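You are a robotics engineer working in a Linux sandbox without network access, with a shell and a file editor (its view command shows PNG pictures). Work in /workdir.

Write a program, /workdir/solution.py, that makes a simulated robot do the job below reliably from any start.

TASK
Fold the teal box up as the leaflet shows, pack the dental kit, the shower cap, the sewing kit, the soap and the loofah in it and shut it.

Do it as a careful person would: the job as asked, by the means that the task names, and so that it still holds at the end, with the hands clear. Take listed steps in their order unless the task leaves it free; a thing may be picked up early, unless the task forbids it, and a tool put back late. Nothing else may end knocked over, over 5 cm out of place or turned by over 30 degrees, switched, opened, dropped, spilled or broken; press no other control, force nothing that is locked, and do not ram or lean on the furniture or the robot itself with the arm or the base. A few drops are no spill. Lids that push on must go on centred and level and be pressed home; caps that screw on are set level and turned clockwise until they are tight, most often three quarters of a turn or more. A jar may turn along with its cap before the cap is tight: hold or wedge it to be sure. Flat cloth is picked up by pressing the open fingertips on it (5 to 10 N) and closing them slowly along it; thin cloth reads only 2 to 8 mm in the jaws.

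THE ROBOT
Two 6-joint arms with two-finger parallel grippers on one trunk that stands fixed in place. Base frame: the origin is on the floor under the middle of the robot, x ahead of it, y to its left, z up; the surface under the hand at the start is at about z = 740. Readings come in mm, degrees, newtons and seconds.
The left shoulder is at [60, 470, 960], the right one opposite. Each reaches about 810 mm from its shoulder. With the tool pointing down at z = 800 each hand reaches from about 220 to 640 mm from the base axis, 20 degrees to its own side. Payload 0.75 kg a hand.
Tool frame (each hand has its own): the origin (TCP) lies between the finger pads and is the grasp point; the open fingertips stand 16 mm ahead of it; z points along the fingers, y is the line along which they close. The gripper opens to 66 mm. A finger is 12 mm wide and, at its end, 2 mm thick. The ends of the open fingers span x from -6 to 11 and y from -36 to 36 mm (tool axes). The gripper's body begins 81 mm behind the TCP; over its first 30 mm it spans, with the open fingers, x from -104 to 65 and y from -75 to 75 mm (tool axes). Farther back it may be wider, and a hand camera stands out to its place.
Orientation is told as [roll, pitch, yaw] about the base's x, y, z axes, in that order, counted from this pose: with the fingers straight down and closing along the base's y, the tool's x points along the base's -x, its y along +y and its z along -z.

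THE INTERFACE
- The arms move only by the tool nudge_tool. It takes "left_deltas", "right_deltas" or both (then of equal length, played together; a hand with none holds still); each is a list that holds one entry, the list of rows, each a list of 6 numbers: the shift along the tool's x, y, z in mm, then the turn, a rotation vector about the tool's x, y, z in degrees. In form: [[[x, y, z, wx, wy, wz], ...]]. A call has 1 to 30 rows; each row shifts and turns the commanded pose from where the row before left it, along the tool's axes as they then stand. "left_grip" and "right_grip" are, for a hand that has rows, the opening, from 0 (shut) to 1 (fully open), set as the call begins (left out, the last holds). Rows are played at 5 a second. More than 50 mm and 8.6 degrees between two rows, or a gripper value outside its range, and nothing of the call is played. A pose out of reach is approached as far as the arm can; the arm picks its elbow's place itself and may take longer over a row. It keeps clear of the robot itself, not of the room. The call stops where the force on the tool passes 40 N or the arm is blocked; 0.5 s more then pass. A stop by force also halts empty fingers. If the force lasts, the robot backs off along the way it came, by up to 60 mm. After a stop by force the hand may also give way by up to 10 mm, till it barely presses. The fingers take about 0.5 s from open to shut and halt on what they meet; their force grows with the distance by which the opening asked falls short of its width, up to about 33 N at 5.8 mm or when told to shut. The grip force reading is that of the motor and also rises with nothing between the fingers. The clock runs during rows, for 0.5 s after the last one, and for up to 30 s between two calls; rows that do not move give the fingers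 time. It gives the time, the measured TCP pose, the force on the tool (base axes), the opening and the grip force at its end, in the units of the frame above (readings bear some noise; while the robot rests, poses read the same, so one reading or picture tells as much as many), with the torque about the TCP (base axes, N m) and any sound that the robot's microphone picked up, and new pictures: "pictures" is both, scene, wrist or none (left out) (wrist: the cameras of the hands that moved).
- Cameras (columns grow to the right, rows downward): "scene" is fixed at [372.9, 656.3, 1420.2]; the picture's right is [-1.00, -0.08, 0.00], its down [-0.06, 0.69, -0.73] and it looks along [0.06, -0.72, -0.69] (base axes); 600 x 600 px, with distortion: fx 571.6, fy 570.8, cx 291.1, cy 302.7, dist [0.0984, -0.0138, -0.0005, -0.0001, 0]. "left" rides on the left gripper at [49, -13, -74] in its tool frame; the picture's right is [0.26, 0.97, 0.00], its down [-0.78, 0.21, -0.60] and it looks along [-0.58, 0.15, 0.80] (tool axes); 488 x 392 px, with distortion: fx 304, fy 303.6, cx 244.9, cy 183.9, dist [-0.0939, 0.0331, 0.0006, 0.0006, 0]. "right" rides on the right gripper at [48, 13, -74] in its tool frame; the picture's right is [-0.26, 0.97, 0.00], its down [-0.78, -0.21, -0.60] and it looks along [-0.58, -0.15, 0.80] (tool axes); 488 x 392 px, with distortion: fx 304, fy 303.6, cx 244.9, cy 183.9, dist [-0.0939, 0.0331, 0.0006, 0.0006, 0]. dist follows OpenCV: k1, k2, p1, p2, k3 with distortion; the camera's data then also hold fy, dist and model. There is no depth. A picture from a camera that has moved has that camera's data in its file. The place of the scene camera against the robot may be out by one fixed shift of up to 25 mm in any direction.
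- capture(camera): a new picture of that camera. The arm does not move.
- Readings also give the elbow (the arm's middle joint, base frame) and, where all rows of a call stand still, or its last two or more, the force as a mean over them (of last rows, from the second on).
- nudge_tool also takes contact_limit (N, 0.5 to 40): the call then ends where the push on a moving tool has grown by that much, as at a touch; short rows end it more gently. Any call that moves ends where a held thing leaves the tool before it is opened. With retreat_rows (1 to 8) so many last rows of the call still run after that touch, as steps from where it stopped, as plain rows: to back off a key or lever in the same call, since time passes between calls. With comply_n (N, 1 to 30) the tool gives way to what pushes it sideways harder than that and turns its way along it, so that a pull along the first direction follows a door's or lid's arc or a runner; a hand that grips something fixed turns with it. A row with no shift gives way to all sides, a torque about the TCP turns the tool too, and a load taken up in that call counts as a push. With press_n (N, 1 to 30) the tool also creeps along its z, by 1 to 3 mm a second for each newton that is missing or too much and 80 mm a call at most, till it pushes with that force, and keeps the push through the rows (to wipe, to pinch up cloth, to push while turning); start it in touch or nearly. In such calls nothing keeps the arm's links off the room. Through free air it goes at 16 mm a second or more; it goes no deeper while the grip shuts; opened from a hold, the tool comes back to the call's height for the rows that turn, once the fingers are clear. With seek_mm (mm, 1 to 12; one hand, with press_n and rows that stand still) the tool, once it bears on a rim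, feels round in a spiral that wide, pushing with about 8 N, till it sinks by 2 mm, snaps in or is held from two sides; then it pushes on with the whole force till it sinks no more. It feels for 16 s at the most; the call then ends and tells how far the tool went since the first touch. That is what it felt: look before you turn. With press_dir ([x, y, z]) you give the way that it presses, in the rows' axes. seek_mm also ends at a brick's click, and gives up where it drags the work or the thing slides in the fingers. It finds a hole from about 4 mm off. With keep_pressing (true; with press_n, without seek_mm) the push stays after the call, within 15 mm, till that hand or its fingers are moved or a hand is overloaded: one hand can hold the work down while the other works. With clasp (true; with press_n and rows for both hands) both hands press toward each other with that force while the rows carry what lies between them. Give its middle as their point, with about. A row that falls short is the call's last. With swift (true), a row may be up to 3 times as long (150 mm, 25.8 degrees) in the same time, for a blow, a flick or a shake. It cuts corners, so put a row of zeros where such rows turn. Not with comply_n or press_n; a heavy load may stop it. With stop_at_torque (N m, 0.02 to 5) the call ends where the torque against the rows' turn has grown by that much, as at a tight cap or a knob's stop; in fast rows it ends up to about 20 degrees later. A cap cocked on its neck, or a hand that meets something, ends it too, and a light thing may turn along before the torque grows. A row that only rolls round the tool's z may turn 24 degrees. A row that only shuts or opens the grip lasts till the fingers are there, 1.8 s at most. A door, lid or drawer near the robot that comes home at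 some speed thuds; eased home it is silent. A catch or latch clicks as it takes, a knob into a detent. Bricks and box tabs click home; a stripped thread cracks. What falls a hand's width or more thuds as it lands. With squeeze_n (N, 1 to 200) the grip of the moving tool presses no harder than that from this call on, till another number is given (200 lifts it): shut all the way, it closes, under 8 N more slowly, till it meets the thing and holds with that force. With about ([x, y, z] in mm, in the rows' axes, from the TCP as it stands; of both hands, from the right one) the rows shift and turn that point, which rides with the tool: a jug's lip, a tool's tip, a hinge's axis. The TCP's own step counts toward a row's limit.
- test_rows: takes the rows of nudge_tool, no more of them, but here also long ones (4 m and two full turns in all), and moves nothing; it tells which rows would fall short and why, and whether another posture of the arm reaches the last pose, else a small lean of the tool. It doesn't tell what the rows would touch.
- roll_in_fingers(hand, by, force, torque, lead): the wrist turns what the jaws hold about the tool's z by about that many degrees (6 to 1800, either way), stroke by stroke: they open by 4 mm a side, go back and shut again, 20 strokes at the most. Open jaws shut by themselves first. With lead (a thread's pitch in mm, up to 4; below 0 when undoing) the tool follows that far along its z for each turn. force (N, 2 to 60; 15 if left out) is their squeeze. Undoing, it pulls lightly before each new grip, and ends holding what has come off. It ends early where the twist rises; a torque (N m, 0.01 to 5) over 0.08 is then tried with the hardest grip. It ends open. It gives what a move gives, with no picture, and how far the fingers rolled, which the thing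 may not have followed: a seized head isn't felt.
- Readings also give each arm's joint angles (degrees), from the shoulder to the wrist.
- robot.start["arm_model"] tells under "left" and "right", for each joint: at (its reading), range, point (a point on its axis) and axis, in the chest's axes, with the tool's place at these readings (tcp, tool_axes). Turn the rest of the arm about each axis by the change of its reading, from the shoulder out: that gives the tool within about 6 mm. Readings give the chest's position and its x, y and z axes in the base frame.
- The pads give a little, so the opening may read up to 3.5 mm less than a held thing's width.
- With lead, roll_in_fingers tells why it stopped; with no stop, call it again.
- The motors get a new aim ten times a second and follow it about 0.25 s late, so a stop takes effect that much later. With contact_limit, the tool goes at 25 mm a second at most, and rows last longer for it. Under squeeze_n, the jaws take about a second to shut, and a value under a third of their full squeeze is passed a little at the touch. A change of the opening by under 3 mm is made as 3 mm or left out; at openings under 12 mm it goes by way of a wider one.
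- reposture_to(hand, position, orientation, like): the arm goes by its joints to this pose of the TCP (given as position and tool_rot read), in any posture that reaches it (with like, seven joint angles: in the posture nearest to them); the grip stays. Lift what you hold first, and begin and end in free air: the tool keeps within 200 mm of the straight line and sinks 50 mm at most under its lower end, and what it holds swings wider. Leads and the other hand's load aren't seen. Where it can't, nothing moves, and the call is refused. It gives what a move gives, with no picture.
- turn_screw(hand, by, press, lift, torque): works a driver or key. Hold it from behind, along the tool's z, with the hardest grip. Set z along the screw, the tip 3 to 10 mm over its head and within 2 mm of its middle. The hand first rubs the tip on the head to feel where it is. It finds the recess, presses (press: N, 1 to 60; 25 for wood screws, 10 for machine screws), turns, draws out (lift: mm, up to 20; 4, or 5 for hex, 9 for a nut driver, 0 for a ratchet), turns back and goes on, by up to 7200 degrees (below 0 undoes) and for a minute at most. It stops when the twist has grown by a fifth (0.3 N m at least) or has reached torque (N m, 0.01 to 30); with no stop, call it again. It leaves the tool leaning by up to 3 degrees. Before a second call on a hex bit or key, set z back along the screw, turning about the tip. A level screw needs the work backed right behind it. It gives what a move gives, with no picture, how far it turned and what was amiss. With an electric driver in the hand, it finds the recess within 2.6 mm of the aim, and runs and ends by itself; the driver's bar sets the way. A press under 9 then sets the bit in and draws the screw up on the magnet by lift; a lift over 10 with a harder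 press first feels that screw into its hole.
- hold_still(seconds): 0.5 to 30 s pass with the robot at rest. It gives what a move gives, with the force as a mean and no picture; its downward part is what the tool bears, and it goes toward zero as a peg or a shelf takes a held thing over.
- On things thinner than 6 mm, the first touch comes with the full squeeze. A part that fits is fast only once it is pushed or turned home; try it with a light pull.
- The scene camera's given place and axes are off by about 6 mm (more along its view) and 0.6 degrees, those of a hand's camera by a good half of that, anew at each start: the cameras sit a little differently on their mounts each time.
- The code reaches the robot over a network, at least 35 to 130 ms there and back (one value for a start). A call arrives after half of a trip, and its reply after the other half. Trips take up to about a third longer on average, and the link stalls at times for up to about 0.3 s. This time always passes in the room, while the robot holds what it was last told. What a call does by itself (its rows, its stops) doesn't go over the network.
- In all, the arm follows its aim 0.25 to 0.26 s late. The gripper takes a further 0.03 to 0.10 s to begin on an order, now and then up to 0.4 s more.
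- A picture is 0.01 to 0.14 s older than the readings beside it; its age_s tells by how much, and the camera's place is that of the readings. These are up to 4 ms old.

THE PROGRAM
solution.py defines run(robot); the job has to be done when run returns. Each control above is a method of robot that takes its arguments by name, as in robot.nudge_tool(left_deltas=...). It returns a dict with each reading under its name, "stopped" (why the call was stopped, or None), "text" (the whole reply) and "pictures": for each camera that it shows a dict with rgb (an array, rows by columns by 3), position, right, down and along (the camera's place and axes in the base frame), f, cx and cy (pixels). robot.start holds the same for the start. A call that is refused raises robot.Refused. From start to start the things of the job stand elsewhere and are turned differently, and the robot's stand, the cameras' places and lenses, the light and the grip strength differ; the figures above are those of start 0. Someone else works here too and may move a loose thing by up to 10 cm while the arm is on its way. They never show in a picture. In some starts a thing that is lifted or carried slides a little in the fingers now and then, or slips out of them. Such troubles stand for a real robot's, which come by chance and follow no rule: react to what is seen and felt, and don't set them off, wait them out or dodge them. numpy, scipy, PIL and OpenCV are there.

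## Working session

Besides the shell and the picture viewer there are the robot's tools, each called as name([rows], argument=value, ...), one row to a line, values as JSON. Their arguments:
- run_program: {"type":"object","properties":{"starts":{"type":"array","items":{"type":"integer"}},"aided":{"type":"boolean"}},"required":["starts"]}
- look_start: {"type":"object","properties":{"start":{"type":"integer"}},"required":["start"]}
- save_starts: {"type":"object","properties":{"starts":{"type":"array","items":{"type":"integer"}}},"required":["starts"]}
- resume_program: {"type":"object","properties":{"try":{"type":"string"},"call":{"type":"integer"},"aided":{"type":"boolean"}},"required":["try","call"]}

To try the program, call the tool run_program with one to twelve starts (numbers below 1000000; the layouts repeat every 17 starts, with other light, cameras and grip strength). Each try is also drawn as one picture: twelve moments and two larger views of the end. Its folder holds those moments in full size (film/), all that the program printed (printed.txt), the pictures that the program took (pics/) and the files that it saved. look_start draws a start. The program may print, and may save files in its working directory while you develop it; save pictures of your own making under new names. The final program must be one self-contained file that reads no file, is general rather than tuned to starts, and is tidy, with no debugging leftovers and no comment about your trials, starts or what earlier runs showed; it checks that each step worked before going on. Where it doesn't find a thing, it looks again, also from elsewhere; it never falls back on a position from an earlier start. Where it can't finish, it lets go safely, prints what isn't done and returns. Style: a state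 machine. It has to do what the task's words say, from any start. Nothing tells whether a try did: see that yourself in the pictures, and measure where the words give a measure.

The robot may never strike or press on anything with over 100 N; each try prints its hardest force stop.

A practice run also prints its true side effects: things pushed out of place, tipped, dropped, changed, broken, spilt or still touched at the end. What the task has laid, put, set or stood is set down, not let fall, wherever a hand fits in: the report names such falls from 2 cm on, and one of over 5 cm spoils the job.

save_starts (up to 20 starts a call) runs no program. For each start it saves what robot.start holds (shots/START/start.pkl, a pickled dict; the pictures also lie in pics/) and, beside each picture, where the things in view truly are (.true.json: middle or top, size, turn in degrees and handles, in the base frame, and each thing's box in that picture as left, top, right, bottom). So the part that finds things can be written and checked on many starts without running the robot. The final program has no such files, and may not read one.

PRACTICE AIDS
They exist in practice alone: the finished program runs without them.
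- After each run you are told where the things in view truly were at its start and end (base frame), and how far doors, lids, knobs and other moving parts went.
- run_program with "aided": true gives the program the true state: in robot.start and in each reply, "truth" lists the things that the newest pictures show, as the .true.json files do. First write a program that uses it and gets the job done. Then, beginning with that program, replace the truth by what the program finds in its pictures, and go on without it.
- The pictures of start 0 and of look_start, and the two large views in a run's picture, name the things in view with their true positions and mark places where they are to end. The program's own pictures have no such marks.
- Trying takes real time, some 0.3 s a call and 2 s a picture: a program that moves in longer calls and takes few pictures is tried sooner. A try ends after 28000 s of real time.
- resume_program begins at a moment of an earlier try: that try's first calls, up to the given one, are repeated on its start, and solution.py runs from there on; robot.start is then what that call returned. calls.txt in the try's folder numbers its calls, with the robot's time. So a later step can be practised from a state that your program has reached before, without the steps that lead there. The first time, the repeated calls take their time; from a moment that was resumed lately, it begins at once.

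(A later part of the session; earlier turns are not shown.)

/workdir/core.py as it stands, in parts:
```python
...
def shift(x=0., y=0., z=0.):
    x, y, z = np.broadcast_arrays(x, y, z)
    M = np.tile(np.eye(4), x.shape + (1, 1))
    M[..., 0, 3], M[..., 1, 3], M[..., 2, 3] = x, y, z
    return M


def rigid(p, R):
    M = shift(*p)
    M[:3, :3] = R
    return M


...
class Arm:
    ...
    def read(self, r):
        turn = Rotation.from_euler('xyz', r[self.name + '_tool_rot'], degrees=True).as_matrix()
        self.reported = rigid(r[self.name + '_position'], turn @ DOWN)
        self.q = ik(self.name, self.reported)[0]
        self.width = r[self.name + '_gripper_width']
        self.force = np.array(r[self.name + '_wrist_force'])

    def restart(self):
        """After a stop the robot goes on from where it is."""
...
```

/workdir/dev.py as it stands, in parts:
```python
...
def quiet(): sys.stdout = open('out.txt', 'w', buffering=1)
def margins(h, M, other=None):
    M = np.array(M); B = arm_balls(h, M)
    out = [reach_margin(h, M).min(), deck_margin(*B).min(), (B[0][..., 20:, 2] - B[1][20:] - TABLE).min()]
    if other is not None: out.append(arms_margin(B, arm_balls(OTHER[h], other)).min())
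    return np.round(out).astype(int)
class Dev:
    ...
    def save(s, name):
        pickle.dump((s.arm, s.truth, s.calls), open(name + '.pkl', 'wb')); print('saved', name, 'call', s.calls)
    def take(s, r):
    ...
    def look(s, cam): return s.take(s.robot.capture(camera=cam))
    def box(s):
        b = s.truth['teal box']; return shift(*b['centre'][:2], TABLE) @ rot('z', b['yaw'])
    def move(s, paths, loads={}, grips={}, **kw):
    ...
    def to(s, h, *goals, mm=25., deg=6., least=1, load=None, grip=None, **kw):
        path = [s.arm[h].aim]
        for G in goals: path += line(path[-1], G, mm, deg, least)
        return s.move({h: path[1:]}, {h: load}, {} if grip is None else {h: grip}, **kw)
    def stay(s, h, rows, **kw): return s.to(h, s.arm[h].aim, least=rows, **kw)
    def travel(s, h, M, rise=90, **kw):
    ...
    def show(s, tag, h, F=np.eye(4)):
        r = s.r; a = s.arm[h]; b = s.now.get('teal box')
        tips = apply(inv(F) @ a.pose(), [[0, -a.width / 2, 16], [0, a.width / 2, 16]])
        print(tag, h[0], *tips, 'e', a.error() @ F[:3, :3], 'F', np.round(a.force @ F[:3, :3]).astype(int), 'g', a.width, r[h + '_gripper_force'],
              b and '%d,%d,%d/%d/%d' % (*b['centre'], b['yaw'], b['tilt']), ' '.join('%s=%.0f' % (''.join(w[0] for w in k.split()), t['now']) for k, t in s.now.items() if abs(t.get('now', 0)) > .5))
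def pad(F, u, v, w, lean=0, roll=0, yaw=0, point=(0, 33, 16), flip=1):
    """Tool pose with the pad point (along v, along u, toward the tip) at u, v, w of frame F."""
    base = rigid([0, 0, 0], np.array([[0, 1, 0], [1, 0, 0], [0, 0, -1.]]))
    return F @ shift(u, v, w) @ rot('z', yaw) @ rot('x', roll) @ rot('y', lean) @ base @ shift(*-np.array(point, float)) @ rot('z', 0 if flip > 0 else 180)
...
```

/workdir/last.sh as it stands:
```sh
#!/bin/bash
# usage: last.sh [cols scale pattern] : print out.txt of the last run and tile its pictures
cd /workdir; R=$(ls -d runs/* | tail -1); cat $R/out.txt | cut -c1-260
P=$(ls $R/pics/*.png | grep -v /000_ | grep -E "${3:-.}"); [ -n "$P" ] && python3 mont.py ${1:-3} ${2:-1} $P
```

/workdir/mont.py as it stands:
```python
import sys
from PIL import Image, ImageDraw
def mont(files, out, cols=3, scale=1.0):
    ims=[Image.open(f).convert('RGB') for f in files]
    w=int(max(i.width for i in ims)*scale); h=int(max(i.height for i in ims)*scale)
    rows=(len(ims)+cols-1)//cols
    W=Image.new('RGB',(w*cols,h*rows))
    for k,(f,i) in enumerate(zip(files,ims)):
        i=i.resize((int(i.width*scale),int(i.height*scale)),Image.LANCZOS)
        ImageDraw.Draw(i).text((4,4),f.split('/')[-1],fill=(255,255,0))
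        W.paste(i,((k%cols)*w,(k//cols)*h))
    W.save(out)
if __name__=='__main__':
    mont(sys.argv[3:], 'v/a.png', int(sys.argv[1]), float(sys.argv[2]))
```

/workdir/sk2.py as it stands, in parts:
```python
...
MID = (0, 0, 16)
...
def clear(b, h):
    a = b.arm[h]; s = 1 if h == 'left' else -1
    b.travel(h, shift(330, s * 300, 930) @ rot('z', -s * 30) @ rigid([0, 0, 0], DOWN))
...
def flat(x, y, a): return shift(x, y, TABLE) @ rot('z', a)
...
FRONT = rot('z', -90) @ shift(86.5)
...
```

```bash
cd /workdir && ./last.sh 4 .8 | grep -v -E "arrive|twist|^at|^back|^held|^roll|^table|^edge" | sed 's/ [lr]be=7[56]//g' | tail -n +11
```

```text
rol r [ 4.4 -0.9 43.5] [-61.3  -1.5  50. ] e [-1.4  5.2  3.9] F [14 -6  3] g 66.0 0.0 394,47,741/6/0 iw=8 wt=48 fw=85 rfe=90 lfe=95 rs=80
rel r [57.4 -2.7 42. ] [-8.6 -2.4 41.2] e [ 2.2  3.5 -3.4] F [-9  8 -3] g 66.0 0.0 394,47,741/6/0 iw=8 wt=48 fw=40 lfe=75 rfe=75 rs=80
free r [ 62.2   0.8 114.9] [ -3.8   1.  114.3] e [ 2.1  1.  -5.4] F [ 5 -6 -2] g 66.0 0.1 394,46,741/6/0 iw=8 wt=48 fw=40 rs=80 ls=75 rfe=75
saved pre call 157
over r [61.2  0.8 81.3] [-4.6  1.1 81.2] e [-0.1  1.  -0.6] F [ 9 -7  0] g 65.8 0.0 394,46,741/6/0 iw=9 wt=65 fw=62 rfe=82 lfe=80 rs=78
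over r [39.7  1.3 72.8] [-26.1   1.4  72.9] e [-0.5  1.3  0.7] F [ 9 -8  3] g 65.8 0.1 394,46,741/6/0 iw=10 wt=70 fw=76 rfe=92 lfe=98 rs=78
over r [30.2  1.5 65.4] [-35.8   1.3  65.9] e [-4.3  1.4  3.5] F [ 8 -8  6] g 66.0 0.1 394,46,741/6/0 wt=71 iw=13 fw=84 rfe=104 lfe=112 rs=81
over r [25.7  1.2 57.4] [-40.3   1.2  58.3] e [-6.6  1.   5.8] F [ 2 -3  8] g 66.0 0.0 394,46,741/6/0 wt=76 iw=15 fw=87 rfe=108 lfe=120 rs=86
over r [28.3  2.1 49.3] [-37.1   1.3  50.2] e [-4.9  1.5 11.3] F [-3  2 20] g 65.5 0.2 394,46,741/6/0 wt=88 iw=17 fw=83 rfe=89 lfe=111 rs=90
over r [27.6  3.2 47.6] [-37.3   1.6  49.4] e [-9.   2.1 22.2] F [-2 -1 28] g 65.0 0.0 394,46,741/6/0 wt=85 iw=21 fw=83 rfe=89 lfe=110 rs=90
over r [28.5  3.1 46.6] [-37.4   1.5  49.2] e [-16.1   1.8  30.3] F [-8  2 22] g 66.0 0.1 394,46,741/6/0 wt=84 iw=22 fw=84 rfe=89 lfe=110 rs=90
saved over call 165
pinch r [ 7.2  2.  47.2] [-37.3   1.7  48.7] e [-11.1   1.5  28. ] F [ 14 -14  26] g 44.5 8.5 394,46,741/6/0 iw=25 wt=82 fw=84 rfe=89 lfe=109 rs=90 ls=92
pinch r [ 6.   2.  45.9] [-37.2   1.8  47.1] e [-11.7   1.6  26.5] F [ 10 -10  22] g 43.2 18.9 394,46,741/6/0 iw=35 wt=75 fw=85 rfe=89 lfe=107 rs=90 ls=92
pinch r [ 0.9  2.8 41.9] [-27.3   2.9  42.5] e [-9.5  2.6 24.2] F [ 12 -12  24] g 28.2 20.8 394,47,741/6/0 wt=37 iw=89 fw=91 rfe=100 lfe=104 rs=89 ls=92
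pinch r [ 0.9  2.9 40.8] [-26.6   2.8  41.4] e [-9.1  2.6 25.1] F [ 6 -6 24] g 27.5 18.9 395,47,741/6/0 wt=38 iw=91 fw=91 rfe=99 lfe=102 rs=89 ls=92
   >> stopped in row 4 (right hand): the held thing left the tool; the commanded pose is now the measured one
pinch r [ 2.   1.9 18.8] [-12.5   1.9  18.8] e [0. 0. 0.] F [ 9 -7  0] g 14.5 20.5 395,46,742/6/0 iw=96 fw=89 wt=75 rfe=90 lfe=90 rs=89 ls=88
down r [ 0.6  3.6 18.4] [-7.9  3.7 18.4] e [ 1.7  1.7 -0.4] F [0 2 4] g 8.5 21.1 396,48,741/6/0 iw=109 fw=90 wt=71 lfe=90 rs=89 ls=88
open r [21.3  3.3 19.1] [-28.9   3.6  19.3] e [1.5 1.5 0.4] F [ 0  0 -5] g 50.2 0.1 396,48,741/6/0 iw=109 fw=90 wt=70 lfe=90 rs=89 ls=88
free r [ 19.1   4.  107.2] [-31.1   4.5 108.1] e [-0.5  2.1  8.8] F [ 0 -1 -3] g 50.2 0.1 396,48,741/6/0 wt=70 iw=108 fw=90 rs=89 ls=88 lfe=90
```

```bash
cd /workdir
cat > sk3.py <<'E'
from sk2 import *
def reset(b, h):
    a = b.arm[h]; r = b.r
    b.take(b.robot.reposture_to(hand=h, position=(np.array(r[h + '_position']) + [0, 0, 10]).tolist(), orientation=r[h + '_tool_rot'])); a.restart()
def solo(variants, hands=HANDS):
    best = max(((min(25, margins(h, K)[:2].min()) - c, h, i) for h in hands for i, (p, K, c) in enumerate(variants)))
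    print('solo', best, variants[best[2]][0], margins(best[1], variants[best[2]][1])); return best[1], variants[best[2]][0]
def grip_front(x, roll, f): return pad(FRONT, -3.4, x, 30, 0, roll, 0, MID, f)
def tipped(phi, lift=3): return shift(y=86.6, z=1.5 + lift) @ rot('x', -phi) @ shift(y=-86.6, z=-1.5)
GRIPS = [(x, r, f) for x in (-60, 0, 60) for r in (-45, -30, -15, 0, 15, 30, 45) for f in (1, -1)]
def back(G, d): return G @ shift(z=-d)
def press_home(b, h):
    B = b.box(); F = B @ FRONT
    for v in (0,):
        P = lambda w: pad(F, -4, v, w, 0, 0, 90, MID, 1)
        b.travel(h, P(70), grips={h: 0}); b.to(h, P(55), mm=5)
        for n in (8, 16, 24):
            b.stay(h, 3, load=[0, 0, -n, *MID]); b.show('press%d' % n, h, F)
        b.stay(h, 2, load=[0, 0, 0, *MID]); b.to(h, P(100)); b.show('free', h, F)
def carry2(b, goal):
    B = b.box()
    h, p = solo([(p, [B @ grip_front(*p), goal @ grip_front(*p)], abs(p[1]) / 8 + abs(p[0]) / 20) for p in GRIPS]); G = grip_front(*p)
    clear(b, OTHER[h]); b.travel(h, B @ back(G, 50), grips={h: 40}); b.to(h, B @ G, mm=12); b.stay(h, 3, grip=0); b.show('pinch', h, B)
    b.to(h, goal @ G, mm=20, deg=4); b.show('carried', h, goal)
    b.stay(h, 2, grip=35); b.to(h, goal @ back(G, 60)); b.show('free', h, goal)
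def tip(b, end=50):
    B = b.box()
    h, p = solo([(p, [B @ tipped(a) @ grip_front(*p) for a in (0, 25, 50, 75, 95)], abs(p[1]) / 8 + abs(p[0]) / 20) for p in GRIPS]); G = grip_front(*p)
    clear(b, OTHER[h]); b.travel(h, B @ back(G, 50), grips={h: 40}); b.to(h, B @ G, mm=12); b.stay(h, 3, grip=0); b.show('pinch', h, B)
    for a, z in ((0, 40), (40, 75), (75, 88), (88, 96)):
        b.move({h: [B @ tipped(t) @ G for t in np.linspace(a, z, 2 + (z - a) // 5)[1:]]}); b.show('tip%d' % z, h, B @ tipped(z))
    b.look('scene'); b.stay(h, 5)
    b.move({h: [B @ tipped(t) @ G for t in np.linspace(96, end, 10)[1:]]}); b.show('back', h, B @ tipped(end))
    b.stay(h, 2, grip=45); b.to(h, B @ tipped(end) @ back(G, 60)); b.show('free', h, B @ tipped(end)); b.look('scene')
    return B, h, G
E
cat > solution.py <<'E'
import sys; sys.path.insert(0, '/workdir')
from sk3 import *
def run(robot):
    quiet()
    b = Dev(robot, state=pickle.load(open('/workdir/runs/048_start7/over.pkl', 'rb'))); b.calls = 176
    b.take(robot.nudge_tool(left_deltas=[[[0, 0, -25, 0, 0, 0]] * 3])); reset(b, 'left'); reset(b, 'right')
    clear(b, 'left'); press_home(b, 'right')
    carry2(b, flat(400, -130, 0)); b.save('carried')
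    B, h, G = tip(b); b.save('tipped')
    lid = b.truth['lid']; print(lid, b.truth['teal box'])
E
tail -3 runs/048_start7/calls.txt | cut -c1-150
```

```text
174 397.9 s nudge_tool
175 399.3 s nudge_tool
176 399.4 s capture
```

resume_program(try="runs/048_start7", call=176, aided=true)

```text
start 7: the program crashed; ended at 443 s after 21 calls; force stops 1, the hardest at 40 N; side effects: welcome inner is still touched; picture: runs/049_start7/film.png
truly, at the start (base frame, mm): teal box middle [379.0, 50.0, 741.0], turned 11.0 degrees; dental kit middle [334.0, -379.0, 758.0], turned 101.0 degrees; teal box inside top [379.0, 52.0, 743.0], turned 11.0 degrees; shower cap middle [424.0, -411.0, 758.0], turned 101.0 degrees; sewing kit middle [406.0, -317.0, 756.0], turned 101.0 degrees; soap middle [510.0, -395.0, 757.0], turned 101.0 degrees; loofah middle [492.0, -300.0, 759.0], turned 101.0 degrees; teal box left front ear middle [277.0, -85.0, 741.0], turned to -0.0 degrees (shut 90.0, open 0.0); teal box left side middle [255.0, 25.0, 741.0], turned to 0.0 degrees (shut 90.0, open 0.0); teal box front wall middle [402.0, -60.0, 741.0], turned to -0.0 degrees (shut 90.0, open 0.0); teal box wall top middle [407.0, -88.0, 741.0], turned to -0.0 degrees (shut 90.0, open 0.0); teal box inner wall middle [413.0, -116.0, 741.0], turned to -0.0 degrees (shut 90.0, open 0.0); teal box left back ear middle [233.0, 135.0, 741.0], turned to 0.0 degrees (shut 90.0, open 0.0); teal box back wall middle [357.0, 160.0, 741.0], turned to -0.0 degrees (shut 90.0, open 0.0); teal box right front ear middle [526.0, -35.0, 741.0], turned to -0.0 degrees (shut 90.0, open 0.0); teal box right side middle [504.0, 75.0, 741.0], turned to 0.0 degrees (shut 90.0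, open 0.0)
truly, at the end (base frame, mm): teal box middle [426.0, -92.0, 742.0], turned 10.0 degrees; dental kit middle [334.0, -379.0, 758.0], turned 101.0 degrees; teal box inside top [426.0, -90.0, 743.0], turned 10.0 degrees; shower cap middle [424.0, -411.0, 758.0], turned 101.0 degrees; sewing kit middle [406.0, -317.0, 756.0], turned 101.0 degrees; soap middle [510.0, -395.0, 757.0], turned 101.0 degrees; loofah middle [492.0, -300.0, 759.0], turned 101.0 degrees; teal box left front ear middle [369.0, -189.0, 768.0], turned to 84.8 degrees (shut 90.0, open 0.0); teal box left side middle [325.0, -110.0, 767.0], turned to 87.9 degrees (shut 90.0, open 0.0); teal box inner wall middle [443.0, -187.0, 791.0], turned to 62.9 degrees (shut 90.0, open 0.0); teal box wall top middle [447.0, -212.0, 781.0], turned to 56.3 degrees (shut 90.0, open 0.0); teal box front wall middle [444.0, -195.0, 760.0], turned to 45.4 degrees (shut 90.0, open 0.0); teal box right front ear middle [513.0, -164.0, 768.0], turned to 84.9 degrees (shut 90.0, open 0.0); teal box left back ear middle [337.0, -16.0, 768.0], turned to 75.7 degrees (shut 90.0, open 0.0); sundries board middle [425.0, -362.0, 744.0], turned 101.0 degrees; teal box lid flap middle [370.0, 225.0, 742.0], turned to 0.0 degrees (shut 90.0, open 0.0)
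truly, parts that move: teal box left front ear turns from 90 (shut) to 0 (open) degrees: -0 at the start, -0 to 120.2 on the way, 84.8 at the end; teal box left side turns from 90 (shut) to 0 (open) degrees: 0 at the start, 0 to 88.4 on the way, 87.9 at the end; teal box front wall turns from 90 (shut) to 0 (open) degrees: -0 at the start, -0 to 90.9 on the way, 45.4 at the end; teal box wall top turns from 90 (shut) to 0 (open) degrees: -0 at the start, -0 to 102.4 on the way, 56.3 at the end; teal box inner wall turns from 90 (shut) to 0 (open) degrees: -0 at the start, -0 to 109.8 on the way, 62.9 at the end; teal box left back ear turns from 90 (shut) to 0 (open) degrees: 0 at the start, 0 to 76.1 on the way, 75.7 at the end; teal box back wall turns from 90 (shut) to 0 (open) degrees: -0 at the start, -0 to 0.1 on the way, -0 at the end; teal box right front ear turns from 90 (shut) to 0 (open) degrees: -0 at the start, -0 to 107.9 on the way, 84.9 at the end
Traceback (most recent call last):
  File "solution.py", line 9, in run
    B, h, G = tip(b); b.save('tipped')
              ~~~^^^
  File "/workdir/sk3.py", line 29, in tip
    clear(b, OTHER[h]); b.travel(h, B @ back(G, 50), grips={h: 40}); b.to(h, B @ G, mm=12); b.stay(h, 3, grip=0); b.show('pinch', h, B)
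                                                                     ~~~~^^^^^^^^^^^^^^^^^
  File "/workdir/dev.py", line 60, in to
    return s.move({h: path[1:]}, {h: load}, {} if grip is None else {h: grip}, **kw)
           ~~~~~~^^^^^^^^^^^^^^^^^^^^^^^^^^^^^^^^^^^^^^^^^^^^^^^^^^^^^^^^^^^^^^^^^^^
  File "/workdir/dev.py", line 55, in move
    raise Blocked(r['stopped'])
core.Blocked: stopped in row 5 (right hand): the force on the tool passed its limit at 40 N (the readings are from after the stop); the commanded pose is now the measured one
```

```bash
cd /workdir && ./last.sh 2 1 | grep -v -E "arrive" | sed 's/ [lr]be=7[56]//g'
```

```text
press8 r [-5.6  0.8 57. ] [-5.6  0.8 57. ] e [-1.4  0.6  2. ] F [ 2 -2 18] g 0.0 16.7 396,49,741/6/0 wt=70 iw=108 fw=90 rfe=90 lfe=90 rs=89 ls=88
press16 r [-5.6  0.9 56.9] [-5.6  0.9 56.9] e [-1.4  0.6  1.9] F [ 4 -4 23] g 0.0 16.6 396,49,741/6/0 wt=70 iw=108 fw=90 rfe=90 lfe=90 rs=89 ls=88
press24 r [-5.7  0.7 56.8] [-5.7  0.7 56.8] e [-1.4  0.5  1.8] F [ 5 -5 28] g 0.0 16.4 396,49,742/6/0 wt=70 iw=108 fw=90 rfe=90 lfe=90 rs=89 ls=88
free r [-4.2 -0.3 95.7] [-4.2 -0.3 95.7] e [-0.2 -0.5 -4.3] F [-1  0 -4] g 0.0 16.4 396,48,742/6/0 wt=70 iw=108 fw=90 rfe=90 lfe=90 rs=89 ls=88
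solo (25.0, 'right', 21) (0, 0, -1) [ 39 130 140]
pinch r [  0.7 -87.1  29.5] [  0.7 -77.9  29.6] e [ 0.4  0.4 -0.5] F [-6 -5  4] g 9.2 21.0 395,50,741/6/0 wt=70 iw=108 fw=90 rfe=90 lfe=90 rs=89 ls=88
carried r [  2.1 -85.6  28.8] [  2.1 -77.1  28.9] e [ 1.9  1.5 -1.2] F [ 7  5 -2] g 8.5 20.9 402,-127,742/0/0 wt=70 iw=110 fw=90 rfe=90 lfe=90 rs=89 ls=88
free r [   0.1 -102.    85.9] [  0.1 -66.3  86.3] e [-0.  -1.2 -3.9] F [ 1  1 -4] g 35.8 0.1 401,-126,742/0/0 iw=62 wt=50 fw=52 rfe=86 lfe=83 rs=88 ls=84
saved carried call 194
solo (np.float64(-63.625), 'right', 13) (-60, 45, -1) [-55  32 113]
   >> stopped in row 5 (right hand): the force on the tool passed its limit at 40 N (the readings are from after the stop); the commanded pose is now the measured one
```

```bash
cd /workdir
cat > solution.py <<'E'
import sys; sys.path.insert(0, '/workdir')
from sk3 import *
def run(robot):
    quiet()
    b = Dev(robot, state=pickle.load(open('/workdir/runs/048_start7/over.pkl', 'rb'))); b.calls = 176
    b.take(robot.nudge_tool(left_deltas=[[[0, 0, -25, 0, 0, 0]] * 3])); reset(b, 'left'); reset(b, 'right')
    clear(b, 'left'); h = 'right'
    B = b.box(); F = B @ FRONT
    def fine(tag):
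        print('   ', tag, ' '.join('%s=%.1f' % (k, b.now[k]['now']) for k in ('front wall', 'wall top', 'inner wall', 'left side', 'right side', 'left front ear', 'right front ear') if k in b.now))
    b.travel('left', B @ shift(0, 20, 60) @ rot('x', -50) @ rot('z', 90) @ rigid([0, 0, 0], DOWN), grips={'left': 66}); b.look('left'); fine('seen')
    P = lambda u, w, v=0: pad(F, u, v, w, 0, 0, 90, MID, 1)
    b.travel(h, P(-4, 70), grips={h: 0}); b.to(h, P(-4, 55), mm=5)
    for n in (15, 32):
        try: b.stay(h, 4, load=[0, 0, -n, *MID])
        except Blocked: pass
        b.show('press%d' % n, h, F); fine('')
    b.stay(h, 3, load=[0, 0, -20, *MID])
    for k in range(2):
        for u in (-10, 2):
            b.to(h, P(u, 55), least=3); b.show('wiggle', h, F); fine('')
    b.to(h, P(-4, 55), least=3); b.look('left')
    h = 'left'
    for sx in (1, -1):
        S = B @ rot('z', 90 - 90 * sx) @ shift(101.5)
        Q = lambda u, w, r, f: pad(S, u, 20 * sx, w, 10, r, 0, (0, 2, 16), f)
        r, f = max(((r, f) for r in (-30 * sx, -40 * sx) for f in (1, -1)), key=lambda o: margins(h, [Q(15, 40, *o), Q(0, 40, *o)], b.arm['right'].aim).min())
        b.travel(h, Q(15, 40, r, f), grips={h: 0}); b.to(h, Q(1, 40, r, f), mm=4, load=[*(S[:3, :3] @ [-7, 0, 0]), *MID]); b.stay(h, 2); b.show('side', h, S); fine('')
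        b.to(h, Q(15, 40, r, f), load=[0, 0, 0, *MID], mm=6); fine('rel')
E
```

```text
(no output)
```

resume_program(try="runs/048_start7", call=176, aided=true)

```text
start 7: the program crashed; ended at 423 s after 11 calls; force stops 1, the hardest at 40 N; side effects: none; picture: runs/050_start7/film.png
truly, at the start (base frame, mm): teal box middle [379.0, 50.0, 741.0], turned 11.0 degrees; dental kit middle [334.0, -379.0, 758.0], turned 101.0 degrees; teal box inside top [379.0, 52.0, 743.0], turned 11.0 degrees; shower cap middle [424.0, -411.0, 758.0], turned 101.0 degrees; sewing kit middle [406.0, -317.0, 756.0], turned 101.0 degrees; soap middle [510.0, -395.0, 757.0], turned 101.0 degrees; loofah middle [492.0, -300.0, 759.0], turned 101.0 degrees; teal box left front ear middle [277.0, -85.0, 741.0], turned to -0.0 degrees (shut 90.0, open 0.0); teal box left side middle [255.0, 25.0, 741.0], turned to 0.0 degrees (shut 90.0, open 0.0); teal box front wall middle [402.0, -60.0, 741.0], turned to -0.0 degrees (shut 90.0, open 0.0); teal box wall top middle [407.0, -88.0, 741.0], turned to -0.0 degrees (shut 90.0, open 0.0); teal box inner wall middle [413.0, -116.0, 741.0], turned to -0.0 degrees (shut 90.0, open 0.0); teal box left back ear middle [233.0, 135.0, 741.0], turned to 0.0 degrees (shut 90.0, open 0.0); teal box back wall middle [357.0, 160.0, 741.0], turned to -0.0 degrees (shut 90.0, open 0.0); teal box right front ear middle [526.0, -35.0, 741.0], turned to -0.0 degrees (shut 90.0, open 0.0); teal box right side middle [504.0, 75.0, 741.0], turned to 0.0 degrees (shut 90.0, open 0.0)
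truly, at the end (base frame, mm): teal box middle [396.0, 48.0, 742.0], turned 6.0 degrees; dental kit middle [334.0, -379.0, 758.0], turned 101.0 degrees; teal box inside top [396.0, 50.0, 743.0], turned 6.0 degrees; sewing kit middle [406.0, -317.0, 756.0], turned 101.0 degrees; teal box wall top middle [405.0, -35.0, 794.0], turned to 70.0 degrees (shut 90.0, open 0.0); teal box inner wall middle [405.0, -31.0, 770.0], turned to 107.9 degrees (shut 90.0, open 0.0); teal box front wall middle [405.0, -38.0, 767.0], turned to 89.7 degrees (shut 90.0, open 0.0); teal box right front ear middle [477.0, -27.0, 767.0], turned to 89.6 degrees (shut 90.0, open 0.0); teal box left front ear middle [333.0, -43.0, 768.0], turned to 89.6 degrees (shut 90.0, open 0.0); teal box right side middle [497.0, 59.0, 767.0], turned to 89.3 degrees (shut 90.0, open 0.0); teal box left side middle [294.0, 37.0, 767.0], turned to 88.3 degrees (shut 90.0, open 0.0); teal box right back ear middle [459.0, 146.0, 767.0], turned to 75.9 degrees (shut 90.0, open 0.0); teal box back wall middle [383.0, 160.0, 742.0], turned to -0.0 degrees (shut 90.0, open 0.0); teal box lid middle [371.0, 266.0, 741.0], turned to 0.0 degrees (shut 90.0, open 0.0); teal box right lid wing middle [487.0, 282.0, 742.0], turned to 0.1 degrees (shut 90.0, open 0.0); teal box left lid wing middle [255.0, 256.0, 742.0], turned to 0.1 degrees (shut 90.0, open 0.0)
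truly, parts that move: teal box left front ear turns from 90 (shut) to 0 (open) degrees: -0 at the start, -0 to 89.6 on the way, 89.6 at the end; teal box left side turns from 90 (shut) to 0 (open) degrees: 0 at the start, 0 to 88.4 on the way, 88.3 at the end; teal box front wall turns from 90 (shut) to 0 (open) degrees: -0 at the start, -0 to 89.8 on the way, 89.7 at the end; teal box wall top turns from 90 (shut) to 0 (open) degrees: -0 at the start, -0 to 70.4 on the way, 70 at the end; teal box inner wall turns from 90 (shut) to 0 (open) degrees: -0 at the start, -0 to 108.5 on the way, 107.9 at the end; teal box left back ear turns from 90 (shut) to 0 (open) degrees: 0 at the start, 0 to 76.1 on the way, 76 at the end; teal box back wall turns from 90 (shut) to 0 (open) degrees: -0 at the start, -0 to -0 on the way, -0 at the end; teal box right front ear turns from 90 (shut) to 0 (open) degrees: -0 at the start, -0 to 89.6 on the way, 89.6 at the end
Traceback (most recent call last):
  File "solution.py", line 18, in run
    b.stay(h, 3, load=[0, 0, -20, *MID])
    ~~~~~~^^^^^^^^^^^^^^^^^^^^^^^^^^^^^^
  File "/workdir/dev.py", line 61, in stay
    def stay(s, h, rows, **kw): return s.to(h, s.arm[h].aim, least=rows, **kw)
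                                       ~~~~^^^^^^^^^^^^^^^^^^^^^^^^^^^^^^^^^^^
  File "/workdir/dev.py", line 60, in to
    return s.move({h: path[1:]}, {h: load}, {} if grip is None else {h: grip}, **kw)
           ~~~~~~^^^^^^^^^^^^^^^^^^^^^^^^^^^^^^^^^^^^^^^^^^^^^^^^^^^^^^^^^^^^^^^^^^^
  File "/workdir/dev.py", line 55, in move
    raise Blocked(r['stopped'])
core.Blocked: stopped in row 2 (right hand): the force on the tool passed its limit at 40 N (the readings are from after the stop); the commanded pose is now the measured one
```

```bash
cd /workdir && ./last.sh 2 1.5 | grep -v -E "arrive" | sed 's/ [lr]be=7[56]//g'
```

```text
    seen front wall=89.8 wall top=69.7 inner wall=108.4 left side=88.3 right side=89.3 right front ear=89.6
press15 r [-4.7  1.3 57. ] [-4.7  1.3 57. ] e [-0.4  1.1  2. ] F [-5  4 25] g 0.0 15.5 396,49,741/6/0 wt=70 iw=108 fw=90 rfe=90 rs=89 ls=88
     front wall=89.8 wall top=70.1 inner wall=107.9 left side=88.3 right side=89.3 right front ear=89.6
press32 r [-4.8  1.3 56.7] [-4.8  1.3 56.7] e [-0.5  1.1  1.7] F [ 1 -2 39] g 0.0 15.7 396,49,741/6/0 wt=70 iw=108 fw=90 rfe=90 rs=89 ls=88
     front wall=89.7 wall top=70.4 inner wall=107.6 left side=88.4 right side=89.3 right front ear=89.6
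   >> stopped in row 2 (right hand): the force on the tool passed its limit at 40 N (the readings are from after the stop); the commanded pose is now the measured one
```

```bash
cd /workdir && ls && cat solution.py
```

```text
__pycache__
an1.py
an10.py
an2.py
an3.py
an4.py
an5.py
an6.py
an7.py
an8.py
an9.py
core.py
dev.py
dv.py
fit2.pkl
last.sh
layouts.pkl
leaflets.pkl
lib.py
mont.py
pics
plan.pkl
runs
shots
sk.py
sk2.py
sk3.py
solution.py
start0
top.py
v
world.py
import sys; sys.path.insert(0, '/workdir')
from sk3 import *
def run(robot):
    quiet()
    b = Dev(robot, state=pickle.load(open('/workdir/runs/048_start7/over.pkl', 'rb'))); b.calls = 176
    b.take(robot.nudge_tool(left_deltas=[[[0, 0, -25, 0, 0, 0]] * 3])); reset(b, 'left'); reset(b, 'right')
    clear(b, 'left'); h = 'right'
    B = b.box(); F = B @ FRONT
    def fine(tag):
        print('   ', tag, ' '.join('%s=%.1f' % (k, b.now[k]['now']) for k in ('front wall', 'wall top', 'inner wall', 'left side', 'right side', 'left front ear', 'right front ear') if k in b.now))
    b.travel('left', B @ shift(0, 20, 60) @ rot('x', -50) @ rot('z', 90) @ rigid([0, 0, 0], DOWN), grips={'left': 66}); b.look('left'); fine('seen')
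    P = lambda u, w, v=0: pad(F, u, v, w, 0, 0, 90, MID, 1)
    b.travel(h, P(-4, 70), grips={h: 0}); b.to(h, P(-4, 55), mm=5)
    for n in (15, 32):
        try: b.stay(h, 4, load=[0, 0, -n, *MID])
        except Blocked: pass
        b.show('press%d' % n, h, F); fine('')
    b.stay(h, 3, load=[0, 0, -20, *MID])
    for k in range(2):
        for u in (-10, 2):
            b.to(h, P(u, 55), least=3); b.show('wiggle', h, F); fine('')
    b.to(h, P(-4, 55), least=3); b.look('left')
    h = 'left'
    for sx in (1, -1):
        S = B @ rot('z', 90 - 90 * sx) @ shift(101.5)
        Q = lambda u, w, r, f: pad(S, u, 20 * sx, w, 10, r, 0, (0, 2, 16), f)
        r, f = max(((r, f) for r in (-30 * sx, -40 * sx) for f in (1, -1)), key=lambda o: margins(h, [Q(15, 40, *o), Q(0, 40, *o)], b.arm['right'].aim).min())
        b.travel(h, Q(15, 40, r, f), grips={h: 0}); b.to(h, Q(1, 40, r, f), mm=4, load=[*(S[:3, :3] @ [-7, 0, 0]), *MID]); b.stay(h, 2); b.show('side', h, S); fine('')
        b.to(h, Q(15, 40, r, f), load=[0, 0, 0, *MID], mm=6); fine('rel')
```

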